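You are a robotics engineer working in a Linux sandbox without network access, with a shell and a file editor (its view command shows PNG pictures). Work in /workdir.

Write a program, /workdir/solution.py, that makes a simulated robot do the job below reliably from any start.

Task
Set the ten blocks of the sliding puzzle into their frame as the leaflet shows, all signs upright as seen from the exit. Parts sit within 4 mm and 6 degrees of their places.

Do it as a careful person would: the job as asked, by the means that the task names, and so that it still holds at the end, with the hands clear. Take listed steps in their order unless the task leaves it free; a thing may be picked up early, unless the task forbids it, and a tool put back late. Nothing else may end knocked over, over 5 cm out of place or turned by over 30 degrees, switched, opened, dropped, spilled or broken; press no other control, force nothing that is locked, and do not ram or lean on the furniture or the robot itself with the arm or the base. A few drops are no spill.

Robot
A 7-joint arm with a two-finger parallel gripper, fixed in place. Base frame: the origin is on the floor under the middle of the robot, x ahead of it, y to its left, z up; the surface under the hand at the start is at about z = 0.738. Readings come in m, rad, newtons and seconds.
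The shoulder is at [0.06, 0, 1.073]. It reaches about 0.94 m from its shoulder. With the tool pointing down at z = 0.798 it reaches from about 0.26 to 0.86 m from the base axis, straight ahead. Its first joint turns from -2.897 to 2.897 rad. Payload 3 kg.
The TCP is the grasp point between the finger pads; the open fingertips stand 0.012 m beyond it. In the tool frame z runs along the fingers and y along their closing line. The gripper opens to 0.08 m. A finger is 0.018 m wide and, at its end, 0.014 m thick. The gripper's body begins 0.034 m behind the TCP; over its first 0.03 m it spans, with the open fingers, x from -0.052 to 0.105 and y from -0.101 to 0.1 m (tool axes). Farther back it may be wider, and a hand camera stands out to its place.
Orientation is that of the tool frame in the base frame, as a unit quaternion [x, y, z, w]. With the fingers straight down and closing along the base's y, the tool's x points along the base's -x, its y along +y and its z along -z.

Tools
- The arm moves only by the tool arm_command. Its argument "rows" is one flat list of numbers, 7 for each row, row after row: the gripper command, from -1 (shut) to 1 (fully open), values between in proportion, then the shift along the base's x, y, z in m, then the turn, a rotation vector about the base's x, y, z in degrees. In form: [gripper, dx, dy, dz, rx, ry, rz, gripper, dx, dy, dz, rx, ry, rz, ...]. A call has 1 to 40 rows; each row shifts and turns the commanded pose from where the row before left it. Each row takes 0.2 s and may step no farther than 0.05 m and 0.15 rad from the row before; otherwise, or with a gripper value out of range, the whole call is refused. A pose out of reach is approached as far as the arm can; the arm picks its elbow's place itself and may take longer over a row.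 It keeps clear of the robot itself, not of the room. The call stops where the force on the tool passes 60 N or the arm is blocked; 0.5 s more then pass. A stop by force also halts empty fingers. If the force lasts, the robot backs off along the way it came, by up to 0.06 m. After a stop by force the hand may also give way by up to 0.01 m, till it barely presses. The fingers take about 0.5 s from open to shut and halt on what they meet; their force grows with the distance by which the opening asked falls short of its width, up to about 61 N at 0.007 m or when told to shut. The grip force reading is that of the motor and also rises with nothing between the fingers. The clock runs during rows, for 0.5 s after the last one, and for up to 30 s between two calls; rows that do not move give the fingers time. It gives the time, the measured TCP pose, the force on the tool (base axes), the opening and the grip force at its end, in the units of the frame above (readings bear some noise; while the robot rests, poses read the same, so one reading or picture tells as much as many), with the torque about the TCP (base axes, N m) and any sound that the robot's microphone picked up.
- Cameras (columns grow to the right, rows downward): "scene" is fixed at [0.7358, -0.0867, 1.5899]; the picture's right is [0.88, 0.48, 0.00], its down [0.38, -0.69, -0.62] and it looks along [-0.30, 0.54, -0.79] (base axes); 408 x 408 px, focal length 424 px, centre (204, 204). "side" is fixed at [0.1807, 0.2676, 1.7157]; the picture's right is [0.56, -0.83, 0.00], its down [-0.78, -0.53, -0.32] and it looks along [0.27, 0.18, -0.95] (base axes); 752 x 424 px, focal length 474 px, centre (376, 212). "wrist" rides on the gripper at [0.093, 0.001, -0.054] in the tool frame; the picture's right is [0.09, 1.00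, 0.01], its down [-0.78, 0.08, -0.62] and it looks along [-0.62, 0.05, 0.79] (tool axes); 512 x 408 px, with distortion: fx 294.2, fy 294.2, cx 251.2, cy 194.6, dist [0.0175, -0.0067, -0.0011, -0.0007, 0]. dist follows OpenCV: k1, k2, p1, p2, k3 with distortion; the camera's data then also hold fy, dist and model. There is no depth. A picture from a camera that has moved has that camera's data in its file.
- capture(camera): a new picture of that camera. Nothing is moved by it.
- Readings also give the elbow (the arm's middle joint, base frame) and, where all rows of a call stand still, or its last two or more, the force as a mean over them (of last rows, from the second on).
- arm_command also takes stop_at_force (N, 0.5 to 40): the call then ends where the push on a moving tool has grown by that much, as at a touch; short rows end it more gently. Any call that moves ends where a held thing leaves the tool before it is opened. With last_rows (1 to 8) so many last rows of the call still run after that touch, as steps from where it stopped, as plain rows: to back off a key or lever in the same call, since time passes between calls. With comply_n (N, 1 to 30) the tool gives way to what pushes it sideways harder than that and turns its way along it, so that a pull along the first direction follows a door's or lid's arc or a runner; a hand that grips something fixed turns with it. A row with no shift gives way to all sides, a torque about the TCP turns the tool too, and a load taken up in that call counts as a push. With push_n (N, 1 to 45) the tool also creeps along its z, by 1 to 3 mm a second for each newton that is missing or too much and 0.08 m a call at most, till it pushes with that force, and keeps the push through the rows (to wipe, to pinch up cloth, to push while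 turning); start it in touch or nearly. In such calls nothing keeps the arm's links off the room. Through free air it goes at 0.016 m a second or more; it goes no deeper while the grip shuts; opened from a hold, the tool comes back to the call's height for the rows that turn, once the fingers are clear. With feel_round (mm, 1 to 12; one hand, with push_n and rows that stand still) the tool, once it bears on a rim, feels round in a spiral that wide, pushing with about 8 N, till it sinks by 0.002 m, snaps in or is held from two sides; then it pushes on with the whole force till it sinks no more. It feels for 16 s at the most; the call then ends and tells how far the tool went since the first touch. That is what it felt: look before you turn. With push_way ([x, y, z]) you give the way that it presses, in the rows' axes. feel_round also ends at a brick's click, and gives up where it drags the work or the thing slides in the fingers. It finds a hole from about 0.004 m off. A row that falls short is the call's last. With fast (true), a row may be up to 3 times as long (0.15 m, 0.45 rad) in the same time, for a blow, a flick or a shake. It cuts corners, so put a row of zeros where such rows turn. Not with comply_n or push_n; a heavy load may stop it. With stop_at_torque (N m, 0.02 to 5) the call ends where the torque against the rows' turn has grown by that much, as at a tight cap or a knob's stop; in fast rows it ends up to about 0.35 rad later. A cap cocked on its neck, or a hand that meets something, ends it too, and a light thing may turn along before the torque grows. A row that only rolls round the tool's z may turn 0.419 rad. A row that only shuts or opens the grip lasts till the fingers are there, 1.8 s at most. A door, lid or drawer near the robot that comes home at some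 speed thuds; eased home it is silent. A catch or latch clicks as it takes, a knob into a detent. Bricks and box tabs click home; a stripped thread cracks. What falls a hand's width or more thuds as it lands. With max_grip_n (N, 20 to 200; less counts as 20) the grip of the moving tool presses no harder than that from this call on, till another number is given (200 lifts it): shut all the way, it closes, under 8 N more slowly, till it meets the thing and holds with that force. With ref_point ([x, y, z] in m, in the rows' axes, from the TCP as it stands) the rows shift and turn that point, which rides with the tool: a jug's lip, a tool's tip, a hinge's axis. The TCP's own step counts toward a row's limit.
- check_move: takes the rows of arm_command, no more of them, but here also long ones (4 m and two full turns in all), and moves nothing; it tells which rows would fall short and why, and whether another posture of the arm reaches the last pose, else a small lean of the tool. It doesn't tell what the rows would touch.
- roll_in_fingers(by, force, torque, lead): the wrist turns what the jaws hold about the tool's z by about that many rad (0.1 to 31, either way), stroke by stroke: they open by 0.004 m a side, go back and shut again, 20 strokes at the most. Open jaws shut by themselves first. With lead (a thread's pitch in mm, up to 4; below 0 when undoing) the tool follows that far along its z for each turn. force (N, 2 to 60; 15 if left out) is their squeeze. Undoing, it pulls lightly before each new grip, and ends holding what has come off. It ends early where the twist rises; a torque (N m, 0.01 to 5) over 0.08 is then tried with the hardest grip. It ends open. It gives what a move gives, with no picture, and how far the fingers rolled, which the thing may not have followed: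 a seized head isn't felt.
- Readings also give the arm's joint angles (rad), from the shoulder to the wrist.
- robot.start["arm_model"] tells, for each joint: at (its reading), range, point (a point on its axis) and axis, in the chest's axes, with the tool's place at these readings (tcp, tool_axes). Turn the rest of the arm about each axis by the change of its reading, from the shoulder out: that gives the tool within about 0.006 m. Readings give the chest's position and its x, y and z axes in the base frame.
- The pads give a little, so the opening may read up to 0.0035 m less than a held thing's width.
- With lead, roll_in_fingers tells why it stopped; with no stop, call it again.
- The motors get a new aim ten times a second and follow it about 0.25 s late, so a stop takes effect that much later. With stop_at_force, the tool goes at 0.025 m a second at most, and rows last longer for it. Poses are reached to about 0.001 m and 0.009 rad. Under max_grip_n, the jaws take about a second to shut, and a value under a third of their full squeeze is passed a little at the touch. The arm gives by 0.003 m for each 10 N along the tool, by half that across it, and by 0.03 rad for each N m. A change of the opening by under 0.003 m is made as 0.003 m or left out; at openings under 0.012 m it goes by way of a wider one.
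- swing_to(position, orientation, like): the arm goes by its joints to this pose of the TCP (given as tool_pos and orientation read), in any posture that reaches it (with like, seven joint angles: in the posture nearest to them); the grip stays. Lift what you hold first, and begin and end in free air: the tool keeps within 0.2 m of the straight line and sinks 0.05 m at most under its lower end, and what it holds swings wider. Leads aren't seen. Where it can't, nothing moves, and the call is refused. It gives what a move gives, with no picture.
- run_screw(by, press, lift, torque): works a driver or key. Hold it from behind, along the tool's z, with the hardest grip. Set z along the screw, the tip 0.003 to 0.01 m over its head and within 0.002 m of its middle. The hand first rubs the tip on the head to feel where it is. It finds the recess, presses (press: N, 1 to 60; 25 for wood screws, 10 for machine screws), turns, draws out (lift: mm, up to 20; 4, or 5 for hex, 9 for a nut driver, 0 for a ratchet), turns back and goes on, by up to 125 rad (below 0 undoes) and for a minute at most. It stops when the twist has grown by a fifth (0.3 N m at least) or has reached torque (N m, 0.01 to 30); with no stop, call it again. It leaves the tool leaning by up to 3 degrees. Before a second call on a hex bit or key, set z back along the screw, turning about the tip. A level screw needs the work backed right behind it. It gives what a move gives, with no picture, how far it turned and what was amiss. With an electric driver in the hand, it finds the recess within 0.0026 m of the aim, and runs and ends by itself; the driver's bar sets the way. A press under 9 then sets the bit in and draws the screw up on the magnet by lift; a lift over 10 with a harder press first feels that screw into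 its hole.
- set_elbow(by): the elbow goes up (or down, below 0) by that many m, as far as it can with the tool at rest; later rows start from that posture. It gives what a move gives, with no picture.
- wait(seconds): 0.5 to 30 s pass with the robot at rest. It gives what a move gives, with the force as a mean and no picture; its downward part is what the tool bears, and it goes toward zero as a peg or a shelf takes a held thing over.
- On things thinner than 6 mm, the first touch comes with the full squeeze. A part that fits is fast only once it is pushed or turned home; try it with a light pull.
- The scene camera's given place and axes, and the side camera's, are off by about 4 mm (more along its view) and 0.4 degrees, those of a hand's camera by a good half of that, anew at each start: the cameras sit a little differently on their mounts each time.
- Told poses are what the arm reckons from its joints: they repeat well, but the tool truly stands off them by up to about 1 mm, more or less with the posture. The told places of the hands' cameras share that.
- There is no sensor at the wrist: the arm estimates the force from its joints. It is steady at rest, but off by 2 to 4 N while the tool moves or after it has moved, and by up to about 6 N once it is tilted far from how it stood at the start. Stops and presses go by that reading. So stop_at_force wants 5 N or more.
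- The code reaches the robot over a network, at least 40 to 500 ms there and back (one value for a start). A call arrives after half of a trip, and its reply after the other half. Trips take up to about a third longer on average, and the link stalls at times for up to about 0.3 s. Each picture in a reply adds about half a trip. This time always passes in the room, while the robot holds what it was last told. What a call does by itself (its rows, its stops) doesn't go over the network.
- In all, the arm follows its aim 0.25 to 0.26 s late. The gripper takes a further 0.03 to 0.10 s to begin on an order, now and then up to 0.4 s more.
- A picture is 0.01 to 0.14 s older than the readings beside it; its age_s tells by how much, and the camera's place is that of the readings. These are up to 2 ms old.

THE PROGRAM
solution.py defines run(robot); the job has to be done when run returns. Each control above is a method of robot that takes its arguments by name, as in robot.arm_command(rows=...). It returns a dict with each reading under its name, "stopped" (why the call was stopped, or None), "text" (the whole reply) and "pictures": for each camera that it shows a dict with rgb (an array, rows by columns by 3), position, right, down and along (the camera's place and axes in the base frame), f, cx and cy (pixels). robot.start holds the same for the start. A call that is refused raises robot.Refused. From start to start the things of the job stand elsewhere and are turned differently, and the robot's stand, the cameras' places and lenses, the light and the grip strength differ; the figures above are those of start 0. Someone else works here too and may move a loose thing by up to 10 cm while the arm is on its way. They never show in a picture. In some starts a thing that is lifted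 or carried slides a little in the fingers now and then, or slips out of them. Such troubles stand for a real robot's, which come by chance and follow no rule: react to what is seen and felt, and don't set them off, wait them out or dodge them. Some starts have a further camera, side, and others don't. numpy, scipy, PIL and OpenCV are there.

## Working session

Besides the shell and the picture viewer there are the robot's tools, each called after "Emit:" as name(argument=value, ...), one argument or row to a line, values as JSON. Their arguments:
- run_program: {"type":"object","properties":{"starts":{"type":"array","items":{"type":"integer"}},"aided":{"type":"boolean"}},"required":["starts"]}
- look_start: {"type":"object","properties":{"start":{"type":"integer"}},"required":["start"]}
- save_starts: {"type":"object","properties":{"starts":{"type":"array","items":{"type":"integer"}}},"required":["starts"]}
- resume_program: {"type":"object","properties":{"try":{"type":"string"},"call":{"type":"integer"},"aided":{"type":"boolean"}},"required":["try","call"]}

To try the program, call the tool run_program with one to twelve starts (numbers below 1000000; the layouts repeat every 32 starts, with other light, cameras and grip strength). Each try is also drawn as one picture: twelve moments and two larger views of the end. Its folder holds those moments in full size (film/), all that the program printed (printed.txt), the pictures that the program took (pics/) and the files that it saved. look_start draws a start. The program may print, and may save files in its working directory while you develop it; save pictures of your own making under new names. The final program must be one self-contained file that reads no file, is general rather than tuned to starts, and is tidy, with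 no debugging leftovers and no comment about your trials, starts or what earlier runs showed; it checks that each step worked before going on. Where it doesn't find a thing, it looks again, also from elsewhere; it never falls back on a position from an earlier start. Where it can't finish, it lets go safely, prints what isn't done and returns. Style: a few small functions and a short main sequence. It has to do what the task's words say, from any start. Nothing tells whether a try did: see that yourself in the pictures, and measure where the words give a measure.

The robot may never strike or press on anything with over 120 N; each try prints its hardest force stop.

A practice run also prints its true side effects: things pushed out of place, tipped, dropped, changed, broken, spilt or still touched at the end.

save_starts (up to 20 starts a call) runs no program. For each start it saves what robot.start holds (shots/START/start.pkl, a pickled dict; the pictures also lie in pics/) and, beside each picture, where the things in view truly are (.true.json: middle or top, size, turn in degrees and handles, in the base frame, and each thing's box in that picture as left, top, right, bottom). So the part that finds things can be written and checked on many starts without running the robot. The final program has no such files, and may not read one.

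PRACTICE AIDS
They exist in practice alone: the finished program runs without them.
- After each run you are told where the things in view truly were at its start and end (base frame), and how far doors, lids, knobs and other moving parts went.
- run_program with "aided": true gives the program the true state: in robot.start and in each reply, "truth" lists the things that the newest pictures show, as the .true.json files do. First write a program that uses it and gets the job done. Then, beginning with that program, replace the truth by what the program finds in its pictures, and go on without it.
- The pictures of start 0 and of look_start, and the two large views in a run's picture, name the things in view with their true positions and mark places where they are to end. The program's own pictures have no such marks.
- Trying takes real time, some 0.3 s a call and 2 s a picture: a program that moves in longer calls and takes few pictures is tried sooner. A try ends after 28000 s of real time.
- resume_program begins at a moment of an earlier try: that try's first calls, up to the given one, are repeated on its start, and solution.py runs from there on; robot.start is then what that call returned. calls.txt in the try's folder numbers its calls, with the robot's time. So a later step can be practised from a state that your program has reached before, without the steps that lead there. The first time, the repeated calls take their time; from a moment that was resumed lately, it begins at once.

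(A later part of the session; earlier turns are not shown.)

```bash
cd /workdir && cat src/e_scene.py
```

```text
# ---------------------------------------------------------------- what is known of the scene

class Scene:
    """The table and the things on it, as last seen."""

    def __init__(self, arm):
        self.arm, self.tool_seen = arm, arm.tool
        self.colours, self.grey, self.mount = dict(COLOURS), None, np.eye(4)
        self.table, self.middle, self.ground = ROUGH_TABLE, None, None
        self.leaflet, self.walls, self.dish, self.glasses = [], [], [], []
        self.frame, self.frame_home, self.blocks, self.held = None, None, [], None
        self.last_had, self.setbacks, self.pushes = arm.aim[:3, 3], [], []

    def view(self):
        picture = self.arm.robot.capture(camera="wrist")["pictures"]["wrist"]
        if self.grey is None:
            self.grey = grey_of(picture["rgb"])
        self.tool_seen = camera_pose(picture) @ np.linalg.inv(self.arm.camera)
        fingers = [(self.tool_seen @ matrix, half) for matrix, half in finger_boxes(self.arm.width)]
        return View(picture, self.grey, self.colours, self.mount, fingers)

    def hold(self, block):
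        """Note that a block, posed as in the last view, is in the fingers."""
        self.held = replace(block, pose=np.linalg.inv(self.tool_seen) @ block.pose)

    def carried(self, tool):
        return replace(self.held, pose=tool @ self.held.pose)

    def tool_for(self, place):
        """The tool pose that gives the held block this pose."""
        return place @ np.linalg.inv(self.held.pose)

    def solids(self, *without):
        bodies = [body for body in (self.frame, *self.blocks) if body and body not in without]
        return [*self.leaflet, *(box for body in bodies for box in body.solids())]

    def screens(self, *without):
        return self.solids(*without) + ([self.carried(self.tool_seen).box] if self.held else [])

    def distance(self, points, *without):
        """How far each point is from the nearest thing on or beside the table."""
        drums = [drum_distance(drum, points) for drum in self.dish + self.glasses]
        boxes = [box_distance(box, points) for box in self.solids(*without) + self.walls]
        return np.min([np.ones(points.shape[:-1]), *drums, *boxes], 0)

    def clearance(self, points, *without):
        return min(self.distance(points, *without).min(), points[:, 2].min() - self.table)

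    def slot_pose(self, slot):
        at = np.array([slot[1] * PITCH, slot[2] * PITCH, FLOOR + (BLOCK_HEIGHT - RIM) / 2])
        return self.frame.pose @ pose(at * self.frame.scale)

    def known(self, kind):
        return [block for block in self.blocks if block.kind == kind and block.sure]

    def doubtful(self):
        return [block for block in self.blocks if not block.sure]

    def missing(self):
        in_hand = self.held and self.held.kind
        return [kind for kind, count in COUNT.items() if len(self.known(kind)) + (kind == in_hand) < count]

    def in_area(self, point):
        """Whether a point is in the part of the table before the leaflet where the work is done."""
        x, y, _ = unapply(leaflet_foot(self.leaflet[0]), point)
        return -0.5 < x < 0.38 and -0.65 < y < 0

    def block_in(self, slot, tolerance=PLACED):
        place = self.slot_pose(slot)
        return next((block for block in self.known(slot[0]) if norm(block.centre - place[:3, 3]) < tolerance[0]
                     and norm(turn_between(block.pose, place)) < tolerance[1]), None)

    def placed(self):
        return list(filter(None, map(self.block_in, SLOTS)))

    def open_slots(self):
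        return [slot for slot in SLOTS if not (self.frame and self.block_in(slot))]

    def loose(self, *kinds):
        placed = self.placed()
        return [block for kind in kinds for block in self.known(kind) if block not in placed]

    def over_frame(self, point):
        return (np.abs(self.frame.local(point)) < HALF["frame"])[:2].all()

    def move_frame(self, frame):
        """Take a new pose of the frame; the blocks in it have gone along."""
        change = frame.pose @ np.linalg.inv(self.frame.pose)
        for block in self.blocks:
            if self.over_frame(block.centre):
                block.pose = change @ block.pose
        self.frame = frame


def learn_colour(scene, view, name, points):
    if len(points) > 8 and unit(view.eye - points[0])[2] > 0.65:
        seen = np.median(sample(view.rgb, view.project(points)), 0)
        seen *= np.mean(COLOURS[name]) / seen.mean()
        scene.colours[name] = 0.6 * np.array(scene.colours[name]) + 0.4 * seen


def learn_frame_colours(scene, view, frame, boxes):
    rail, along = HALF["frame"][0] - RAIL / 2, np.linspace(-0.05, 0.05, 20)
    for name, xs, z in (("frame", (-rail, rail), RIM), ("floor", (-0.03, 0, 0.03), FLOOR)):
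        points = frame.world(lattice(xs, along, [z - RIM / 2]))
        learn_colour(scene, view, name, points[view.shows(points, boxes)])


def locate_frame(scene, view, reach):
    """Search a view for the frame round where it last was. Gives it, or None."""
    last = scene.frame or Body("frame", pose(scene.middle))
    frame, score = search_frame(view, last.centre, reach, scene.table, last.scale)
    if score < 0.25:
        return None
    boxes = [(frame.pose @ np.linalg.inv(last.pose) @ block.pose, block.box[1]) if scene.over_frame(block.centre)
             else block.box for block in scene.blocks]
    for reaches in ((8, 4), (3, 2, 1)):
        frame = fit(frame, [view], freedom(scale=0 if last.sure else 0.05), boxes, reaches)
        if score > 0.5 and not last.sure:
            learn_frame_colours(scene, view, frame, boxes)
    evidence = exit_evidence(view, frame, boxes)
    if evidence + 0.2 * bool(scene.frame) * (frame.pose[:3, 0] @ last.pose[:3, 0]) < 0:
        frame = frame.changed([0, 0, 0, 0, 0, np.pi, 0])
    found = frame.outline_match > 0.6 and frame.spread < MM and (scene.frame or abs(evidence) > 0.25)
    return replace(frame, sure=last.sure) if found else None


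def frame_in_place(scene, view):
    """Whether the frame is still about where it was measured, as far as the view shows it."""
    boxes = scene.screens(scene.frame)
    if len(edge_stations(view, scene.frame, boxes)[0]) < 25:
        return True
    frame = fit(scene.frame, [view], freedom(0.2 * MM, yaw=0.003), boxes)
    dev("  frame", scene.frame.local(frame.centre)[:2].round(4) * 1000, (turn_between(scene.frame.pose, frame.pose) / DEG)[2], frame.outline_match, len(edge_stations(view, scene.frame, boxes)[0]))  #DEV
    return frame.outline_match > 0.55 and norm(frame.centre - scene.frame.centre) < 3 * MM


def top_behind(scene, view, spot):
    """The point of a flat block's top, on the table or in the frame, that the view has in line with a spot."""
    in_frame, on_table = [view.on_plane(view.project(spot), UP * (scene.table + height * scene.frame.scale))
                          for height in (FLOOR + BLOCK_HEIGHT, BLOCK_HEIGHT)]
    return in_frame if scene.over_frame(in_frame) else on_table


def recognise(scene, view, kind, top):
    """The block that lies flat with its top near a point, or None."""
    for reach in (16 * MM, 32 * MM):
        block = search_sign(view, kind, pose(top), reach, scene.frame.scale)
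        block = fit(block, [view], freedom(), scene.screens(*scene.doubtful()), (2, 1, 1))
        if lies_flat(scene, block):
            return replace(block, sure=True)
    return None


def lies_flat(scene, block, *without):
    """Whether a block that was fitted as lying flat matches its sign and outline and cuts into nothing."""
    matches = block.sign_match > GOOD_SIGN + 0.15 * max(0, 0.7 - block.outline_match)
    room = scene.distance(surface_points([block.box], 0.01), *without, *scene.doubtful()).min()
    return matches and room > -2.5 * MM and resting(scene, block)


def recheck(scene, view, block):
    """Measure a block anew if the view shows it well, and forget it if it is not there."""
    rim = lattice(np.linspace(-1, 1, 7), np.linspace(-1, 1, 7), [1])
    paint = block.world(rim[np.abs(rim[:, :2]).max(1) == 1] * (HALF[block.kind] - (3 * MM, 3 * MM, 0)))
    others, steepness = scene.screens(block), unit(view.eye - block.centre)[2]
    shown = paint[view.shows(paint, others, 0)]
    if len(shown) < 0.7 * len(paint) or steepness < 0.5:
        return
    there = sample(view.masks[block.kind], view.project(shown)).mean() > 0.5
    close = view.pixel_size(block.centre) / steepness < 1.1 * MM
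    if there and block.sure and not (close and resting(scene, block)):
        return
    seen = fit(block, [view], freedom(), others, (4, 2, 1))
    unmoved = block.sure and seen.outline_match > 0.7 and norm(seen.centre - block.centre) < 1.5 * MM
    if lies_flat(scene, seen, block):
        block.pose, block.sure = seen.pose, True
        learn_colour(scene, view, block.kind, shown if there else [])
    elif not unmoved and (not there or (steepness > 0.7 and seen.sign_match)):
        scene.blocks.remove(block)


def resting(scene, block):
    """Whether a block lies sign up on the table or on the frame's floor."""
    base = scene.table + (FLOOR * scene.over_frame(block.centre) + BLOCK_HEIGHT / 2) * block.scale
    return block.level and abs(block.centre[2] - base) < 2 * MM


def unexplained(scene, view, kind, *without):
    """Points, at the height of a block's top, where the view shows its colour though no known thing is there."""
    label = scene.frame.pose @ pose(LABEL[0] * scene.frame.scale), LABEL[1] * scene.frame.scale
    height = scene.table + BLOCK_HEIGHT * scene.frame.scale
    for spot in colour_spots(view, kind, height, scene.frame.scale, [label, *scene.screens(scene.frame, *without)]):
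        if not screened(view.eye, spot[None], scene.screens(scene.frame, *without), MM)[0] and scene.in_area(spot):
            yield top_behind(scene, view, spot)


def notice(scene, view):
    """Bring the list of blocks up to date with a view. A patch of colour that is not made out gets a stand-in."""
    for block in sorted(scene.blocks, key=lambda block: block.sure):
        recheck(scene, view, block)
    for kind in COUNT:
        for top in unexplained(scene, view, kind, *scene.doubtful()):
            scene.blocks += filter(None, [recognise(scene, view, kind, top)])
    for kind in scene.missing():
        for top in unexplained(scene, view, kind):
            if kind in ("red", "yellow") or all(drum_distance(dish, top) > 0.01 for dish in scene.dish):
                scene.blocks.append(Body(kind, pose(top - UP * BLOCK_HEIGHT / 2 * scene.frame.scale), scene.frame.scale))
    scene.blocks = [block for block in scene.blocks if block.sure or (block.kind in scene.missing() and all(
        box_distance(other.box, block.centre) > 5 * MM for other in scene.known(block.kind)))]


def silhouette_gains(scene, view, block):
    """For each pixel near a block, +1 where it shows its colour, 0 where something may hide it, else -1."""
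    near = view.outline_mask([(block.pose, np.full(3, norm(block.box[1]) + 0.01))])
    hiding = view.outline_mask([*view.hand, *scene.screens(scene.frame, block)])
    coloured = ndimage.binary_opening(view.masks[block.kind] * near * ~hiding, iterations=2)
    coloured = ndimage.binary_fill_holes(ndimage.binary_closing(coloured, iterations=5))
    return np.where(coloured, 1.0, hiding - 1.0)


def fit_tumbled(scene, views, block):
    """The pose of a block that lies any way round, from its silhouettes and its sign in several views."""
    gains = [silhouette_gains(scene, view, block) for view in views]
    running = [np.cumsum(gain, 1) for gain in gains]
    rays = [(view.eye, unit(view.rays(np.argwhere(gain > 0).mean(0)[::-1])))
            for view, gain in zip(views, gains) if (gain > 0).sum() > 100]
    if len(rays) < 2:
        return None
    middle = least_squares(lambda at: np.ravel([np.cross(at - eye, ray) for eye, ray in rays]), block.centre).x

    def mismatch(numbers):
        corners = box_corners((pose(numbers[:3], numbers[3:]), block.box[1]))
        sunk = max(0, scene.table - corners[:, 2].min()) / MM
        return 20 * sunk ** 2 - sum(sum_within(sums, view.project(corners)) for view, sums in zip(views, running))

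    guesses = sorted((np.r_[middle, turn] for turn in Rotation.random(400, random_state=0).as_rotvec()), key=mismatch)
    steps = np.r_[np.zeros((1, 6)), np.diag([4 * MM] * 3 + [0.2] * 3)]
    rough = sorted((minimize(mismatch, guess, method="Nelder-Mead",
                             options={"initial_simplex": guess + steps, "maxfev": 400}).x for guess in guesses[:10]),
                   key=mismatch)[0]
    others, free = scene.screens(block), freedom(height=0.01, lean=0.2)
    square = HALF[block.kind][0] == HALF[block.kind][1]
    turns = [pose(turn=(over, 0, 0)) @ pose(turn=UP * about)
             for over in (0, np.pi) for about in np.arange(0, 360, 90 if square else 180) * DEG]
    fits = [fit(replace(block, pose=pose(rough[:3], rough[3:]) @ turn), views, free, others, (3, 2, 1)) for turn in turns]
    # A sign that no view shows is on the face that is turned away from them.
    best = max(fits, key=lambda seen: seen.sign_match if seen.sign_match > 0.6 else
               -1 - max(unit(view.eye - seen.centre) @ seen.pose[:3, 2] for view in views))
    return replace(best, sure=True) if best.outline_match > 0.6 or best.sign_match > 0.85 else None
```

```bash
cd /workdir && cat src/f_plan.py src/g_act.py
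```

```text
# ---------------------------------------------------------------- planning

@dataclass
class Grip:
    """A tool pose in a block's axes, with the block's width between the fingers and how far down they reach."""
    pose: np.ndarray
    width: float
    depth: float
    cost: float
    opening: float = WIDEST


@dataclass
class Move:
    """Take a body and let go of it at the goal, which is a slot or a free place on the table."""
    body: Body
    grip: Grip
    goal: np.ndarray
    cost: float
    slot: tuple = None


def upper_axes(block):
    """The quarter turn of a block's axes that has z nearest to the vertical, and the half sizes along them."""
    turns = [pose(turn=np.multiply(turn, np.pi / 2))
             for turn in ((0, 0, 0), (1, 0, 0), (-1, 0, 0), (0, 1, 0), (0, -1, 0), (2, 0, 0))]
    turn = max(turns, key=lambda turn: (block.pose @ turn)[2, 2])
    return turn, np.abs(block.box[1] @ turn[:3, :3])


def grips_of(block, skews=(0,)):
    """The ways to hold a block by its upper part. A skew is an angle between the pads and its faces."""
    axes, half = upper_axes(block)
    grips = []
    for side, tilt, shift, depth, skew in itertools.product(
            range(4), np.arange(-48, 25, 8) * DEG, (0, -0.55, 0.55), GRIP_DEPTHS * block.scale, skews):
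        length, width = half[side % 2], 2 * half[1 - side % 2] / np.cos(skew) + 0.018 * abs(np.tan(skew))
        if (shift and length < 0.02) or width > WIDEST - 6 * MM:
            continue
        lowest = 0.012 * np.cos(tilt) + 0.009 * abs(np.sin(tilt))
        tool = tool_pose((-0.005 * np.sin(tilt), 0, half[2] - depth + lowest), 0, tilt)
        tool = axes @ level_pose(0, 0, 0, side * np.pi / 2) @ level_pose(shift * length, 0, 0, skew) @ tool
        cost = (12 if tilt > 0 else 5) * (tilt + 2 * DEG) ** 2 + abs(shift) + (8 * MM / depth) ** 2 + 20 * abs(skew)
        grips.append(Grip(tool, width, depth, cost))
    return grips


def hand_cost(scene, tool, block):
    """How awkward a tool pose is for the arm and the hand's body; infinite where it can't be."""
    if not (in_reach(tool, 5 * DEG) and in_reach(shifted(tool, UP * CARRY), 5 * DEG)):
        return np.inf
    room = scene.clearance(scene.arm.bulk(tool), block)
    if room < 5 * MM:
        return np.inf
    setbacks = sum(norm((tool - bad)[:2, 3]) < 0.02 and norm(turn_between(tool, bad)) < 0.2 for bad in scene.setbacks)
    return 4 * max(0, 1 - room / 0.022) ** 2 + max(0, stretch_of(tool) - 0.68) / 0.02 + setbacks ** 2


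def finger_room(scene, tool, opening, block):
    return scene.clearance(apply(tool, finger_points(round(opening, 3))), block)


def grips_to_take(scene, block, grips):
    """Those grips with which the block can be taken from where it lies."""
    usable = []
    for grip in grips:
        tool = block.pose @ grip.pose
        for gap, cost in ((7 * MM, 0), (4 * MM, 0.5), (2.5 * MM, 2)) if in_reach(tool) else ():
            opening = min(grip.width + 2 * gap, WIDEST)
            if finger_room(scene, tool, opening, block) > gap / 4 + MM / 2:
                usable.append(replace(grip, opening=opening, cost=grip.cost + cost + hand_cost(scene, tool, block)))
                break
    return sorted((grip for grip in usable if grip.cost < np.inf), key=lambda grip: grip.cost)


def grips_to_leave(scene, block, goal, grips, enough):
    """Those grips with which the block can be left at the goal, if need be with the fingers over its neighbours."""
    usable = []
    for grip in grips:
        for drop in (0, grip.depth + 1.3 * MM) if grip.depth < 8 * MM else (0,):
            tool = shifted(goal @ grip.pose, UP * drop)
            if len(usable) < enough and in_reach(tool) and finger_room(scene, tool, grip.width + RELEASE, block) > MM:
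                cost = grip.cost + hand_cost(scene, tool, block) + 4 * (drop > 0)
                usable += [replace(grip, cost=cost)] * bool(cost < np.inf)
                break
    return sorted(usable, key=lambda grip: grip.cost)


def free_spots(scene, count, near, *without):
    """Roomy points of the table that are easy to reach, the best first."""
    spots = square_grid(0.4, 0.015).reshape(-1, 3) + (*scene.middle[:2], scene.table + 5 * MM)
    spots = spots[scene.ground.find_simplex(spots[:, :2]) >= 0]
    merit = (3 * np.minimum(scene.distance(spots, *without), 0.065) - 0.05 * norm(spots - near)
             + 0.5 * np.minimum(scene.distance(spots + UP * 0.05, scene.frame, *scene.blocks), 0.13)
             - np.maximum(np.abs(norm((spots - SHOULDER)[:, :2]) - 0.57) - 0.13, 0))
    chosen = []
    for _ in range(count):
        chosen.append(spots[np.argmax(merit)] - UP * 5 * MM)
        merit[norm(spots - chosen[-1]) < 0.06] = -1
    return chosen


def attitudes_to_leave(block):
    """How to turn a block when setting it down: level, or so that it topples a quarter turn towards sign up."""
    axes, _ = upper_axes(block)
    if axes[2, 2] > 0.5:
        return [np.eye(4)]
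    hinge = np.cross(axes[2, :3], UP) if axes[2, 2] > -0.5 else np.eye(3)[np.argmax(HALF[block.kind])]
    return [pose(turn=way * hinge * 70 * DEG) @ axes.T for way in (1, -1)[:1 + (axes[2, 2] < -0.5)]]


def plan_set_aside(scene, block, grips, later_grips=None):
    """The best move of a block to a free place, from which one of the later grips can take it again; or None."""
    moves, yaw = [], yaw_of(block.pose @ upper_axes(block)[0])
    for spot in free_spots(scene, 4, block.centre, *[block] * bool(later_grips)):
        for attitude, turn in itertools.product(attitudes_to_leave(block), np.arange(-180, 180, 30) * DEG):
            height = np.abs(attitude[2, :3]) @ block.box[1]
            goal = pose(spot + UP * height, UP * (yaw + turn)) @ attitude
            now = grips_to_leave(scene, block, goal, [grip for grip in grips if (goal @ grip.pose)[2, 2] < -0.6][:16], 2)
            later = grips_to_leave(scene, block, goal, later_grips[:8], 1) if now and later_grips else now
            if later:
                moves.append(Move(block, now[0], goal, now[0].cost + later[0].cost + 0.2 * abs(turn) + 3))
        if moves:
            return min(moves, key=lambda move: move.cost)
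    return None


def any_grips(scene, block):
    """Grips that can take the block: square ones if there are any, else askew."""
    return (grips_to_take(scene, block, grips_of(block))
            or grips_to_take(scene, block, grips_of(block, np.r_[-30, -20, -10, 10, 20, 30] * DEG)))


def grips_for_slot(scene, slot, enough):
    """The grips with which a block could be left in the slot."""
    block = Body(slot[0], scene.slot_pose(slot), scene.frame.scale)
    return grips_to_leave(scene, block, block.pose, sorted(grips_of(block), key=lambda grip: grip.cost), enough)


def moves_to_slot(scene, blocks, slot):
    """Moves that bring one of the blocks into the slot, or to where it can be gripped well for that."""
    goal = scene.slot_pose(slot)
    moves = [Move(block, grip, goal, grip.cost, slot) for block in blocks
             for grip in grips_to_leave(scene, block, goal, grips_to_take(scene, block, grips_of(block)), 30)[:1]]
    ideal = grips_to_leave(scene, blocks[0], goal, sorted(grips_of(blocks[0]), key=lambda grip: grip.cost), 30)
    if ideal and all(move.cost > ideal[0].cost + 3.5 for move in moves):
        moves += [plan_set_aside(scene, block, any_grips(scene, block), ideal) for block in blocks]
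    return [move for move in moves if move]


def filling_cost(scene, shift, slots):
    """How awkward it would be to fill the slots in turn with the frame shifted and no loose blocks about."""
    trial, cost = copy.copy(scene), 0.0
    trial.frame = replace(scene.frame, pose=shifted(scene.frame.pose, shift))
    for slot in slots:
        trial.blocks = [Body(other[0], trial.slot_pose(other), trial.frame.scale) for other in SLOTS[:SLOTS.index(slot)]]
        cost += min([grip.cost for grip in grips_for_slot(trial, slot, 2)], default=HOPELESS)
    return cost


def rail_grips(frame):
    """The ways to hold the frame by the exit's rail or by a side rail near it."""
    x, y, z = (HALF["frame"] - (RAIL / 2, RAIL / 2, 0)) * frame.scale
    return [Grip(tool_pose((*at, z + 0.006 + 0.009 * abs(np.sin(tilt))), yaw + turn, tilt), RAIL * frame.scale, 6 * MM,
                 5 * tilt ** 2 + abs(at[0]) / x)
            for at, yaw in (((0, -y), 0), ((x, -y / 2), np.pi / 2), ((-x, -y / 2), np.pi / 2))
            for turn in (0, np.pi) for tilt in np.arange(-32, 17, 8) * DEG]


def plan_slide(scene, slots):
    """A short slide of the frame that makes the slots easier to reach, or a move that makes way for it; or None."""
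    outline = surface_points([scene.frame.box], 0.015)
    shifts = [(scene.frame_home - scene.frame.centre) * (1, 1, 0) + FRAME_LEEWAY * pose(turn=UP * way)[:3, 0]
              for way in np.arange(0, 360, 22.5) * DEG]
    costs = [filling_cost(scene, shift, slots) + 2 * (scene.distance(outline + shift, scene.frame, *scene.placed()).min() < 0)
             if scene.distance(outline + shift, scene.frame, *scene.blocks).min() > 5 * MM else np.inf for shift in shifts]
    if min(costs) > filling_cost(scene, np.zeros(3), slots) - HOPELESS / 2:
        return None
    goal = shifted(scene.frame.pose, shifts[np.argmin(costs)])
    for block in scene.loose(*COUNT):
        if box_distance((goal, scene.frame.box[1]), surface_points([block.box], 0.01)).min() < 5 * MM:
            return plan_set_aside(scene, block, any_grips(scene, block))
    grips = grips_to_take(scene, scene.frame, rail_grips(scene.frame))
    grips = [grip for grip in grips if hand_cost(scene, goal @ grip.pose, scene.frame) < np.inf]
    return Move(scene.frame, grips[0], goal, grips[0].cost) if grips else None


def plan_move(scene, slot):
    """The next move towards filling a slot. Blocks that have tumbled or that lie in the way come first."""
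    loose = scene.loose(*COUNT)
    strays = [block for block in loose if scene.over_frame(block.centre) or not resting(scene, block)]
    wanted = [block for block in scene.loose(slot[0]) if resting(scene, block)]
    wanted = [block for block in wanted if block in strays] or wanted
    moves = moves_to_slot(scene, wanted, slot) if wanted and set(strays) <= set(wanted) else []
    if moves:
        return min(moves, key=lambda move: move.cost)
    if not strays and (move := plan_slide(scene, scene.open_slots())):
        return move
    near = [*(block.centre for block in wanted + strays), scene.slot_pose(slot)[:3, 3]]
    close = [block for block in loose if any(0 < norm(block.centre - point) < 0.085 for point in near)]
    for block in sorted(strays, key=lambda block: -block.centre[2]) + close:
        if move := plan_set_aside(scene, block, any_grips(scene, block)):
            return move
    raise Mishap(f"the hand can't bring a {slot[0]} block to its place")


def plan_push(scene, slot):
    """Start and end of a push with the shut fingers that brings a block lying near its slot home; or None."""
    block, place = scene.block_in(slot, NEARLY), scene.slot_pose(slot)
    if block is None or scene.block_in(slot, SNUG) or not resting(scene, block) or scene.pushes.count(slot) >= 3:
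        return None
    offset, pushes = unapply(place, block.centre), []
    for axis, side, tilt, turn in itertools.product((0, 1), (-1, 1), np.arange(-32, 17, 16) * DEG, (0, np.pi)):
        outward, half = side * np.eye(3)[axis], block.box[1]
        protrusion = (unapply(place, box_corners(block.box)) @ outward).max() - half[axis]
        tool = tool_pose((0, 0, 0), axis * np.pi / 2 + turn, tilt)
        tips = apply(tool, finger_points(0))
        tips = tips[tips[:, 2] < tips[:, 2].min() + GRIP_DEPTHS[1]]
        end = outward * (half[axis] - 0.8 * MM - (tips @ outward).min()) + UP * (half[2] - GRIP_DEPTHS[1] - tips[:, 2].min())
        start, end = [place @ shifted(tool, end + outward * back) for back in (protrusion + 5 * MM, 0)]
        if protrusion > 1.5 * MM and finger_room(scene, start, 0, None) > MM:
            pushes.append((hand_cost(scene, end, None) + 5 * abs(tilt) - offset @ outward / MM, start, end))
    cost, start, end = min(pushes, key=lambda push: push[0], default=(np.inf, None, None))
    return (slot, start, end) if cost < np.inf else None


def travel_room(scene, tool):
    """The clearance of the whole hand, with what it holds."""
    points = [scene.arm.bulk(tool), apply(tool, finger_points(round(max(scene.arm.width, scene.arm.opening), 3)))]
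    if scene.held:
        points.append(surface_points([scene.carried(tool).box], 0.015))
    return scene.clearance(np.concatenate(points))


def plan_route(scene, goal):
    """Poses that lead through free air to the goal, if need be higher up and nearer to the middle; or None."""
    start = scene.arm.aim
    least = min(10 * MM, travel_room(scene, start) - MM, travel_room(scene, goal) - MM)

    def drawn_back(tool, rise, share):
        position = tool[:3, 3] + share * (scene.middle - tool[:3, 3]) * (1, 1, 0) + UP * rise
        swing = wrap(bearing_of(position) - bearing_of(tool[:3, 3]))
        return pose(position, UP * swing) @ shifted(tool, -tool[:3, 3])

    for rise, share in ((0, 0), (0.03, 0), (0.02, 0.3), (0.08, 0.1), (0.08, 0.5), (0.1, 1)):
        way = [drawn_back(start, rise, share), drawn_back(goal, rise, share), goal] if rise else [goal]
        steps = [at for pair in zip([start, *way], way) for at in poses_between(*pair, 0.02, 0.15)]
        if all(travel_room(scene, at) > least for at in steps) and scene.arm.can_follow(way):
            return way
    return None


# ---------------------------------------------------------------- looking round

def travel(scene, goal):
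    way = plan_route(scene, goal)
    if way is None:
        raise Mishap("there is no clear way for the hand")
    if not scene.arm.follow(way):
        raise Mishap(f"the hand was stopped on its way: {scene.arm.reading['stopped']}")


def rise(scene):
    """Lift the hand straight up to where it, and what it holds, is above everything flat."""
    height = scene.table + BLOCK_HEIGHT + CARRY + 5 * MM + DANGLE * bool(scene.held and not scene.held.sure)
    if height > scene.arm.aim[2, 3] + MM:
        scene.arm.follow([shifted(scene.arm.aim, UP * (height - scene.arm.aim[2, 3]))], 0.012)


def look_at(scene, target, distance, turn=0, tilt=-10):
    """Take a view of a point, with the hand turned and tilted as near to the given degrees as there is room for."""
    sight = apply(scene.arm.camera, unit(np.array([0, -0.2, 1])) * distance)
    changes = lattice(np.arange(-180, 180, 20), (0, -12, 12, 24), (0, 0.05, 0.1))
    for more_turn, more_tilt, rise in sorted(changes, key=lambda change: norm(change * (1, 2, 1000))):
        tool = tool_pose((0, 0, 0), bearing_of(target) + (turn + more_turn) * DEG, (tilt + more_tilt) * DEG)
        tool = shifted(tool, target - apply(tool, sight) + UP * rise)
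        if in_reach(tool, 10 * DEG) and stretch_of(tool) < 0.69 and travel_room(scene, tool) > 0.03:
            way = plan_route(scene, tool)
            if way:
                scene.arm.follow(way)
                return scene.view()
    raise Mishap("there is no room to look from")


def first_views(scene, turn):
    """Find the leaflet, and look left and right from high in front of it to find the walls."""
    picture = scene.arm.robot.capture(camera="scene")["pictures"]["scene"]
    fixed = View(picture, grey_of(picture["rgb"]), COLOURS)
    scene.middle = fixed.on_plane(fixed.middle, UP * scene.table)
    leaflet, match = find_leaflet([fixed], scene.middle, scene.table)
    if match > 0.4:
        scene.middle = apply(leaflet_foot(leaflet), (0, -0.25, 0))
    bearing = bearing_of(scene.middle)
    position = apply(level_pose(*SHOULDER[:2], scene.table, bearing), (0.52, 0, 0.32))
    views = []
    for aside in (0, 40, -40):
        travel(scene, tool_pose(position, bearing + (aside + turn) * DEG))
        views.append(scene.view())
    map_room(scene, [fixed, *views])
    return fixed, views


def map_room(scene, views):
    leaflet, match = find_leaflet(views, scene.middle, scene.table)
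    if match < 0.35:
        raise Mishap("the leaflet was not found")
    walls = [find_wall(views, leaflet, side) for side in (-1, 1)]
    scene.leaflet, scene.walls = [leaflet], [wall for wall, score in walls if score > 0.3]
    scene.middle = apply(leaflet_foot(leaflet), (0, -0.25, 0))


def sweep(scene, turn=0):
    """Views that cover the work area piece by piece."""
    foot = leaflet_foot(scene.leaflet[0])
    for x, y, aside in ((0.24, -0.1, -20), (0.2, -0.38, -10), (0, -0.5, 0), (-0.16, -0.4, 10), (-0.18, -0.14, 25)):
        with contextlib.suppress(Mishap):
            yield look_at(scene, apply(foot, (x, y, 0)), 0.33, aside + turn, -14)


def find_frame(scene, views):
    for view in views:
        frame = locate_frame(scene, view, 0.4)
        if frame:
            return frame
    raise Mishap("the frame was not found")


def circle_frame(scene):
    """Close views of the frame from all round."""
    views = []
    for distance, turn, tilt in ((0.34, 0, -15), (0.17, -75, -10), (0.15, 0, 5), (0.15, 0, -25), (0.17, 85, -10), (0.2, 170, -15)):
        views.append(look_at(scene, scene.frame.centre, distance, turn, tilt))
        seen = locate_frame(scene, views[-1], 0.13)
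        if seen and norm((seen.centre - scene.frame.centre)[:2]) > 0.012:
            scene.frame = seen
    return views


def calibrate(scene, views, table, doubt, reaches):
    """Settle the camera's mount, the table's height, the puzzle's scale and the places of its parts."""
    bodies = [scene.frame, *(block for block in scene.blocks if block.sure)]
    sightings = {body: sightings_of(body, views, scene.screens(body), reaches) for body in bodies}
    dev("sightings", [len(m) for m in sightings.values()])  #DEV
    scene.mount, (scene.frame, *scene.blocks) = calibrate_mount(sightings, table, scene.frame.scale, doubt)
    scene.table = scene.frame.world((0, 0, -RIM / 2))[2]
    for view in views:
        view.pose = view.told @ scene.mount


def touch_table(scene):
    """The table's height, by a light touch with the fingertips."""
    arm = scene.arm
    spot = free_spots(scene, 1, scene.frame.centre)[0]
    tool = tool_pose(spot + UP * 0.012, bearing_of(spot))
    arm.opening = 0.02
    travel(scene, shifted(tool, UP * CARRY))
    if not arm.feel([shifted(tool, UP * 0.01)], 4 * MM) or arm.feel([shifted(tool, -UP * 0.012)], 0.6 * MM, 6):
        raise Mishap("the table is not at the height where it was seen")
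    height = arm.tool[2, 3] - 0.012
    arm.follow([shifted(tool, UP * CARRY)])
    arm.opening = WIDEST
    return height


def survey(scene, turn):
    """Learn where everything is, with the hand turned by so many degrees from its usual ways to look."""
    rise(scene)
    scene.arm.opening = WIDEST
    fixed, views = first_views(scene, turn)
    views += sweep(scene, turn)
    scene.frame = find_frame(scene, itertools.chain(views, sweep(scene, turn + 60)))
    scene.frame = fit(scene.frame, views, freedom(height=0.01, scale=0.05), (), (12, 8, 4, 2, 2))
    scene.table = scene.frame.world((0, 0, -RIM / 2))[2]
    dev("rough", scene.table, scene.frame.scale, scene.frame.outline_match)  #DEV
    map_room(scene, [fixed, *views])
    scene.dish = list(filter(None, [find_dish([fixed, *views], scene.middle, scene.table)]))
    for view in views:
        notice(scene, view)
    scene.glasses = find_glasses(views, scene.middle, scene.table, scene.solids())
    views += circle_frame(scene)
    calibrate(scene, views, scene.table, 0.02, (8, 4, 2, 1))
    corners = [box_corners(body.box) for body in (scene.frame, *scene.blocks)]
    foot = apply(leaflet_foot(scene.leaflet[0]), lattice((-0.2, 0.2), (0, -0.3), [0]))
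    scene.ground = Delaunay(np.concatenate([*corners, foot])[:, :2])
    calibrate(scene, views, touch_table(scene), 0.1 * MM, (3, 1.5, 1))
    scene.frame.sure, scene.frame_home, scene.last_had = True, scene.frame.centre, scene.middle


def look_at_frame(scene):
    """Measure the frame and what is in it from above, searching farther if it has been moved."""
    views = (look_at(scene, scene.frame.centre, far, turn, -24) for far, turn in ((0.21, 0), (0.34, 0), (0.3, 70)))
    for view in itertools.chain(views, sweep(scene)):
        frame = fit(scene.frame, [view], freedom(), scene.screens(scene.frame), (6, 3, 1.5, 1))
        if frame.outline_match < 0.75 or frame.spread > 0.5 * MM:
            frame = locate_frame(scene, view, 0.2)
        if frame:
            if norm(frame.centre - scene.frame.centre) > 0.015:
                scene.frame_home = frame.centre
            scene.move_frame(frame)
            return notice(scene, view)
    raise Mishap("the frame was not found")


def examine(scene, block):
    """Look at a doubtful block from above and, unless that settles it, from all round."""
    views = [look_at(scene, block.centre, 0.19, 0, -24)]
    notice(scene, views[0])
    near = [other for other in scene.blocks if other.kind == block.kind and not other.sure
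            and norm(other.centre - block.centre) < 0.05]
    if near:
        block = replace(block, pose=pose(np.mean([other.centre for other in near], 0)))
        views += [look_at(scene, block.centre, 0.17, turn, 5) for turn in (-80, 45, 170)]
        scene.blocks = [other for other in scene.blocks if other not in near]
        scene.blocks += filter(None, [fit_tumbled(scene, views, block)])


def take_stock(scene):
    """Look round, first where a block was last had, till all are known or there is nowhere left to look."""
    spot = np.r_[scene.last_had[:2], scene.table]
    views = itertools.chain((look_at(scene, at, 0.27, 0, -24) for at in (spot, scene.frame.centre)),
                            sweep(scene), sweep(scene, 70))
    examined = []
    while scene.missing():
        doubtful = [block for block in scene.doubtful() if all(norm(block.centre - at) > 0.025 for at in examined)]
        if doubtful:
            block = min(doubtful, key=lambda block: norm(block.centre - spot))
            examined.append(block.centre)
            dev("examine", block.kind, block.centre.round(3))  #DEV
            with contextlib.suppress(Mishap):
                examine(scene, block)
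        elif view := next(views, None):
            dev("search", scene.missing())  #DEV
            notice(scene, view)
        else:
            break
```

```bash
cd /workdir && cat src/h_main.py dev_tail.py stress_tail.py
```

```text
# ---------------------------------------------------------------- handling the blocks

def check_hold(scene):
    scene.last_had = scene.arm.tool[:3, 3]
    width = np.abs(scene.held.pose[1, :3]) @ scene.held.box[1] * 2
    if scene.arm.width < 0.4 * width or "left the tool" in (scene.arm.reading["stopped"] or ""):
        kind, scene.held = scene.held.kind, None
        raise Mishap(f"the {kind} block slipped out of the fingers")


def confirm(scene, block):
    """Look at a block and its surroundings once more, from just above."""
    view = scene.view()
    seen = fit(block, [view], freedom(2 * MM, yaw=0.05), scene.screens(block))
    notice(scene, view)
    dev("  confirm", ((seen.centre - block.centre) * 1000).round(1), seen.sign_match, seen.outline_match)  #DEV
    if seen.outline_match < 0.7 and seen.sign_match < GOOD_SIGN:
        scene.blocks = [other for other in scene.blocks if other is not block]
        raise Mishap(f"the {block.kind} block is not where it was")
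    scene.blocks = [other for other in scene.blocks if box_distance(seen.box, other.centre) > 0] + [seen]
    return seen


def grasp(scene, body, grip):
    """Lower the fingers round a body, and shut them on it."""
    arm, tool = scene.arm, body.pose @ grip.pose
    if finger_room(scene, tool, grip.opening, body) < 0:
        raise Mishap(f"there is no room for the fingers beside the {body.name}")
    arm.opening = grip.opening
    if not arm.feel([shifted(tool, UP * 0.025), tool], 4 * MM):
        raise Mishap(f"the fingers met something at the {body.name}")
    arm.set_fingers(0)
    if abs(arm.width - grip.width) > 0.35 * grip.width:
        raise Mishap(f"the fingers missed the {body.name}")


def pick(scene, move):
    """Take a block, see how it sits in the fingers and lift it."""
    travel(scene, shifted(move.body.pose @ move.grip.pose, UP * CARRY))
    scene.last_had = move.body.centre
    block = confirm(scene, move.body)
    scene.blocks.remove(block)
    grasp(scene, block, move.grip)
    scene.hold(fit(block, [scene.view()], freedom(2 * MM, scale=0.005), scene.solids(), (4, 2, 1, 1)))
    dev("  in hand", (scene.held.centre - np.linalg.inv(move.grip.pose)[:3, 3]).round(4) * 1000, scene.held.scale / scene.frame.scale, scene.held.sign_match, scene.held.outline_match, "w", (scene.arm.width - move.grip.width) * 1000)  #DEV
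    scene.arm.follow([shifted(scene.arm.aim, UP * CARRY)], 0.012)
    check_hold(scene)


def measure_hold(scene, view):
    """See how the held block sits now. It can slide along the pads and swing between them."""
    expected, across = scene.carried(scene.tool_seen), np.abs(scene.held.pose[1, :3]).round()

    def play(slide, swing):
        return np.r_[0.2 * MM * across + slide * (1 - across), swing * across, 0]

    block = fit(expected, [view], play(0.5 * MM, 0.005), (), (3, 1.5, 1))
    if block.outline_match < 0.85 or norm(block.centre - expected.centre) > 0.8 * MM:
        block = max((fit(replace(expected, pose=shifted(expected.pose, -UP * sunk)), [view], play(2 * MM, 0.05), (),
                         (4, 3, 1.5, 1, 1)) for sunk in (MM, 4 * MM, 7 * MM)),
                    key=lambda seen: seen.outline_match + seen.sign_match)
    dev("  slid", expected.local(block.centre).round(4) * 1000, (turn_between(expected.pose, block.pose) / DEG).round(1), block.sign_match, block.outline_match)  #DEV
    sure = max(block.outline_match, block.sign_match) > 0.8
    scene.hold(replace(block if sure else expected, sure=sure))


def carry(scene, goal):
    """Bring the held block over the goal and look at both. Gives the view."""
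    height = scene.table + CARRY + DANGLE * (not scene.held.sure) - box_corners((goal, scene.held.box[1]))[:, 2].min()
    try:
        travel(scene, shifted(scene.tool_for(goal), UP * height))
    finally:
        check_hold(scene)
    view = scene.view()
    measure_hold(scene, view)
    return view


def let_go(scene):
    """Open the fingers a little, draw them away and look at what they have left."""
    arm = scene.arm
    block = replace(scene.carried(arm.tool), scale=scene.frame.scale, sure=False)
    height = scene.table + (FLOOR * scene.over_frame(block.centre) + BLOCK_HEIGHT / 2) * block.scale
    arm.set_fingers(arm.width + RELEASE)
    scene.held = None
    scene.blocks.append(replace(block, pose=level_pose(*block.centre[:2], height, yaw_of(block.pose))))
    look_back(scene)


def look_back(scene):
    rise(scene)
    scene.arm.set_fingers(WIDEST)
    view = scene.view()
    if not frame_in_place(scene, view):
        raise Mishap("the frame is not where it was")
    notice(scene, view)
    dev("  placed", [(unapply(scene.slot_pose(s), b.centre)[:2] * 1000).round(1).tolist() for s in SLOTS for b in [scene.block_in(s, (0.014, 0.5))] if b], scene.missing())  #DEV


def way_in(scene, slot, drop):
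    """Offsets from the slot, in the frame's axes, that lead a block in and shove its neighbours into line."""
    _, x, y = slot
    side, scale = np.sign(x), scene.frame.scale
    over_blocks, over_rim = BLOCK_HEIGHT * scale + 3 * MM, (RIM - FLOOR) * scale + 3 * MM
    low = max(drop, 2 * MM)
    if abs(x) > 1:
        back = 1.2 * MM if y < -1.5 else -3 * MM
        way = [(3 * MM * side, -3 * MM, over_blocks), (3 * MM * side, -3 * MM, over_rim),
               (-1.2 * MM * side, back, over_rim), (-1.2 * MM * side, back, low)]
        home = 0.7 * MM * side
    else:
        outline = surface_points([(scene.slot_pose(slot) @ pose((0, -3 * MM, 5 * MM)), scene.held.box[1])], 0.005)
        across = max(np.arange(-2.5, 2.6, 0.1) * MM, key=lambda across: min(
            scene.clearance(outline + across * scene.frame.pose[:3, 0]), 3 * MM) - 0.01 * abs(across)) if side else 0
        way = [(across, -3 * MM, over_blocks), (across, -3 * MM, low)]
        home = 1.1 * MM * side if side < 0 else across
    return [*way, (home, 0.5 * MM, low), (home, 0.5 * MM, max(drop, 0.3 * MM))]


def release_height(scene, place):
    """How far above a place the held block has to be let go for the fingers to stay clear of its neighbours."""
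    for drop in np.arange(0, 10, 0.5) * MM:
        tool = shifted(scene.tool_for(place), UP * drop)
        if (finger_room(scene, tool, scene.arm.width + RELEASE, None) > MM
                and scene.clearance(scene.arm.bulk(tool)) > 2 * MM):
            return drop
    raise Mishap(f"the {scene.held.kind} block sits badly in the fingers")


def ease_in(scene, slot, aside):
    """Lower the held block into its slot. Tells whether it went in."""
    place = scene.slot_pose(slot)
    offsets = way_in(scene, slot, release_height(scene, place))
    dev("  way", (np.array(offsets)[[0, -1]] * 1000).round(1).tolist())  #DEV
    scene.arm.feel([scene.tool_for(place @ pose(np.add(offset, (aside, 0, 0)))) for offset in offsets])
    check_hold(scene)
    return unapply(place, scene.carried(scene.arm.tool).centre)[2] < max(offsets[-1][2] + 2 * MM, 5 * MM)


def insert(scene, slot):
    """Set the held block into its slot. Where it meets something, look again and aim a little to one side."""
    for aside in (0, 0, 0.8 * MM, -0.8 * MM):
        view = carry(scene, scene.slot_pose(slot))
        if not scene.held.sure:
            raise Mishap(f"the {slot[0]} block has shifted in the fingers")
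        if frame_in_place(scene, view) and ease_in(scene, slot, aside):
            scene.pushes = [other for other in scene.pushes if other != slot]
            return let_go(scene)
        dev("RELOOK")  #DEV
        rise(scene)
        look_at_frame(scene)
    raise Mishap(f"the {slot[0]} block does not go in")


def set_down(scene, goal):
    """Set the held block down on the table."""
    carry(scene, goal)
    scene.arm.feel([shifted(scene.tool_for(goal), UP * 0.3 * MM)], 3 * MM)
    check_hold(scene)
    let_go(scene)


def push_home(scene, slot, start, end):
    scene.pushes.append(slot)
    scene.arm.set_fingers(0)
    travel(scene, shifted(start, UP * (CARRY - FLOOR)))
    if not scene.arm.feel([start], 4 * MM):
        raise Mishap(f"the fingers met something beside the {slot[0]} block")
    scene.arm.feel([end, start])
    scene.block_in(slot, NEARLY).sure = False
    look_back(scene)


def slide_frame(scene, move):
    """Take the frame by a rail and draw it along the table."""
    look_at_frame(scene)
    if norm(scene.frame.centre - move.body.centre) > 3 * MM:
        raise Mishap("the frame is not where it was")
    travel(scene, shifted(scene.frame.pose @ move.grip.pose, UP * CARRY))
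    grasp(scene, scene.frame, move.grip)
    scene.arm.feel([move.goal @ move.grip.pose], 4 * MM, 15)
    scene.arm.set_fingers(scene.arm.width + RELEASE)
    drawn = (scene.arm.tool - scene.frame.pose @ move.grip.pose)[:3, 3] * (1, 1, 0)
    scene.move_frame(replace(scene.frame, pose=shifted(scene.frame.pose, drawn)))
    rise(scene)
    scene.arm.set_fingers(WIDEST)
    look_at_frame(scene)


def work_on(scene, slot):
    """Make one move towards filling a slot."""
    move = plan_move(scene, slot)
    dev(slot, "direct" if move.slot else "ASIDE " + move.body.kind, "cost %.1f tilt %.0f depth %.0f" % (move.cost, -np.degrees(np.arcsin((move.body.pose @ move.grip.pose)[2, 0])), move.grip.depth * 1000), move.body.centre.round(3))  #DEV
    try:
        if move.body is scene.frame:
            slide_frame(scene, move)
        elif move.slot:
            pick(scene, move)
            insert(scene, slot)
        else:
            pick(scene, move)
            set_down(scene, move.goal)
    except Mishap:
        scene.setbacks.append((move.goal if scene.held else move.body.pose) @ move.grip.pose)
        raise


def free_hand(scene):
    """Get the hand clear and empty, setting what it holds down at a free place."""
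    arm = scene.arm
    if not scene.held and arm.opening < arm.width - 3 * MM:
        arm.set_fingers(arm.width + RELEASE)
    rise(scene)
    if scene.held:
        check_hold(scene)
        move = plan_set_aside(scene, scene.carried(arm.aim), [Grip(scene.tool_for(np.eye(4)), arm.width, 0, 0)])
        if move:
            set_down(scene, move.goal)
        else:
            lower_and_release(scene)
    arm.set_fingers(WIDEST)


def lower_and_release(scene):
    """Lower the held block straight down till it is borne, and let go of it there."""
    scene.arm.feel([shifted(scene.arm.aim, UP * (scene.table + 0.014 - scene.arm.aim[2, 3]))], 4 * MM)
    let_go(scene)


# ---------------------------------------------------------------- the job

def next_step(scene):
    """Do what is to be done next. Tells whether there was anything."""
    if any(scene.block_in(slot, NEARLY) and not scene.block_in(slot, SNUG) for slot in SLOTS):
        dev("LOOK")  #DEV
        look_at_frame(scene)
    take_stock(scene)
    push = next(filter(None, (plan_push(scene, slot) for slot in SLOTS)), None)
    if push:
        dev("PUSH", push[0])  #DEV
        push_home(scene, *push)
    elif scene.open_slots():
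        work_on(scene, scene.open_slots()[0])
    else:
        return False
    return True


def assemble(scene):
    """Fill the slots in the leaflet's order, till a last look from above finds nothing more to do."""
    for _ in range(50):
        if not next_step(scene):
            look_at_frame(scene)
            if not next_step(scene):
                return


def resume(scene):
    free_hand(scene)
    look_at_frame(scene)
    assemble(scene)


def succeeds(step, *arguments):
    """Do a step and tell whether it went through; else say what went wrong."""
    try:
        step(*arguments)
    except (Mishap, ValueError, IndexError, cv2.error) as trouble:
        print(f"Setback: {trouble}.")
        dev("MISHAP", trouble if isinstance(trouble, Mishap) else __import__("traceback").format_exc())  #DEV
        return False
    return True


def run(robot):
    arm = Arm(robot)
    for turn in (0, 25, -25):
        scene = Scene(arm)
        if succeeds(survey, scene, turn):
            any(succeeds(step, scene) for step in [assemble] + [resume] * 20)
            break
    if not succeeds(free_hand, scene) and scene.held:
        succeeds(lower_and_release, scene)
    left = [f"{kind} block at ({x}, {y})" for kind, x, y in scene.open_slots()]
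    print(f"Not done: {', '.join(left)}." if left else "All ten blocks are in their places.")


class _Rec:
    def __init__(self, robot):
        self._r = robot; self.start = robot.start; self.Refused = robot.Refused; self.log = []
    def __getattr__(self, name):
        def call(**kw):
            try: o = getattr(self._r, name)(**kw)
            except self.Refused as e:
                self.log.append((name, kw, str(e))); dev('REFUSED', name, e); raise
            self.log.append((name, kw, o))
            if o.get('stopped'): dev('  STOP', o['stopped'][:60], o.get('force'))
            return o
        return call

_run = run
def run(robot):
    import pickle, time, traceback
    global dev
    r = _Rec(robot); t = time.process_time(); f = open('dev.txt', 'w')
    def dev(*a): print('[%d]' % len(r.log), *[round(float(x), 4 if a[0] in ('table', 'rough') else 2) if isinstance(x, (float, np.floating)) else x for x in a], file=f, flush=True)
    try: _run(r)
    except Exception: dev(traceback.format_exc()); print(traceback.format_exc()[-300:])
    dev('calls', len(r.log), 'cpu %.0f' % (time.process_time() - t))
    pickle.dump((dict(robot.start), r.log), open('log.pkl', 'wb'))

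_carry = carry
_st = {}
def carry(scene, goal):
    if 'rng' not in _st or _st['scene'] is not scene:
        _st.update(rng=np.random.default_rng(int(scene.table * 1e7)), n=0, scene=scene)
    rng, arm = _st['rng'], scene.arm
    if _st['n'] < 4 and scene.over_frame(goal[:3, 3]) and rng.random() < 0.33:
        a, b = posture_of(arm.aim), posture_of(scene.tool_for(goal))
        p = a + (b - a) * rng.random() ** 0.6
        hard = rng.random() < 0.4
        t = tool_pose((*p[:2], scene.table + (0.09 if hard else 0.062)), p[5], -rng.uniform(0.5, 1.0) * hard)
        way = plan_route(scene, t) if travel_room(scene, t) > 0.005 else None
        if way:
            _st['n'] += 1; dev('DROP', hard, scene.held.kind)
            arm.follow(way); arm.set_fingers(arm.width + 0.004); arm.set_fingers(0); check_hold(scene)
    return _carry(scene, goal)
```

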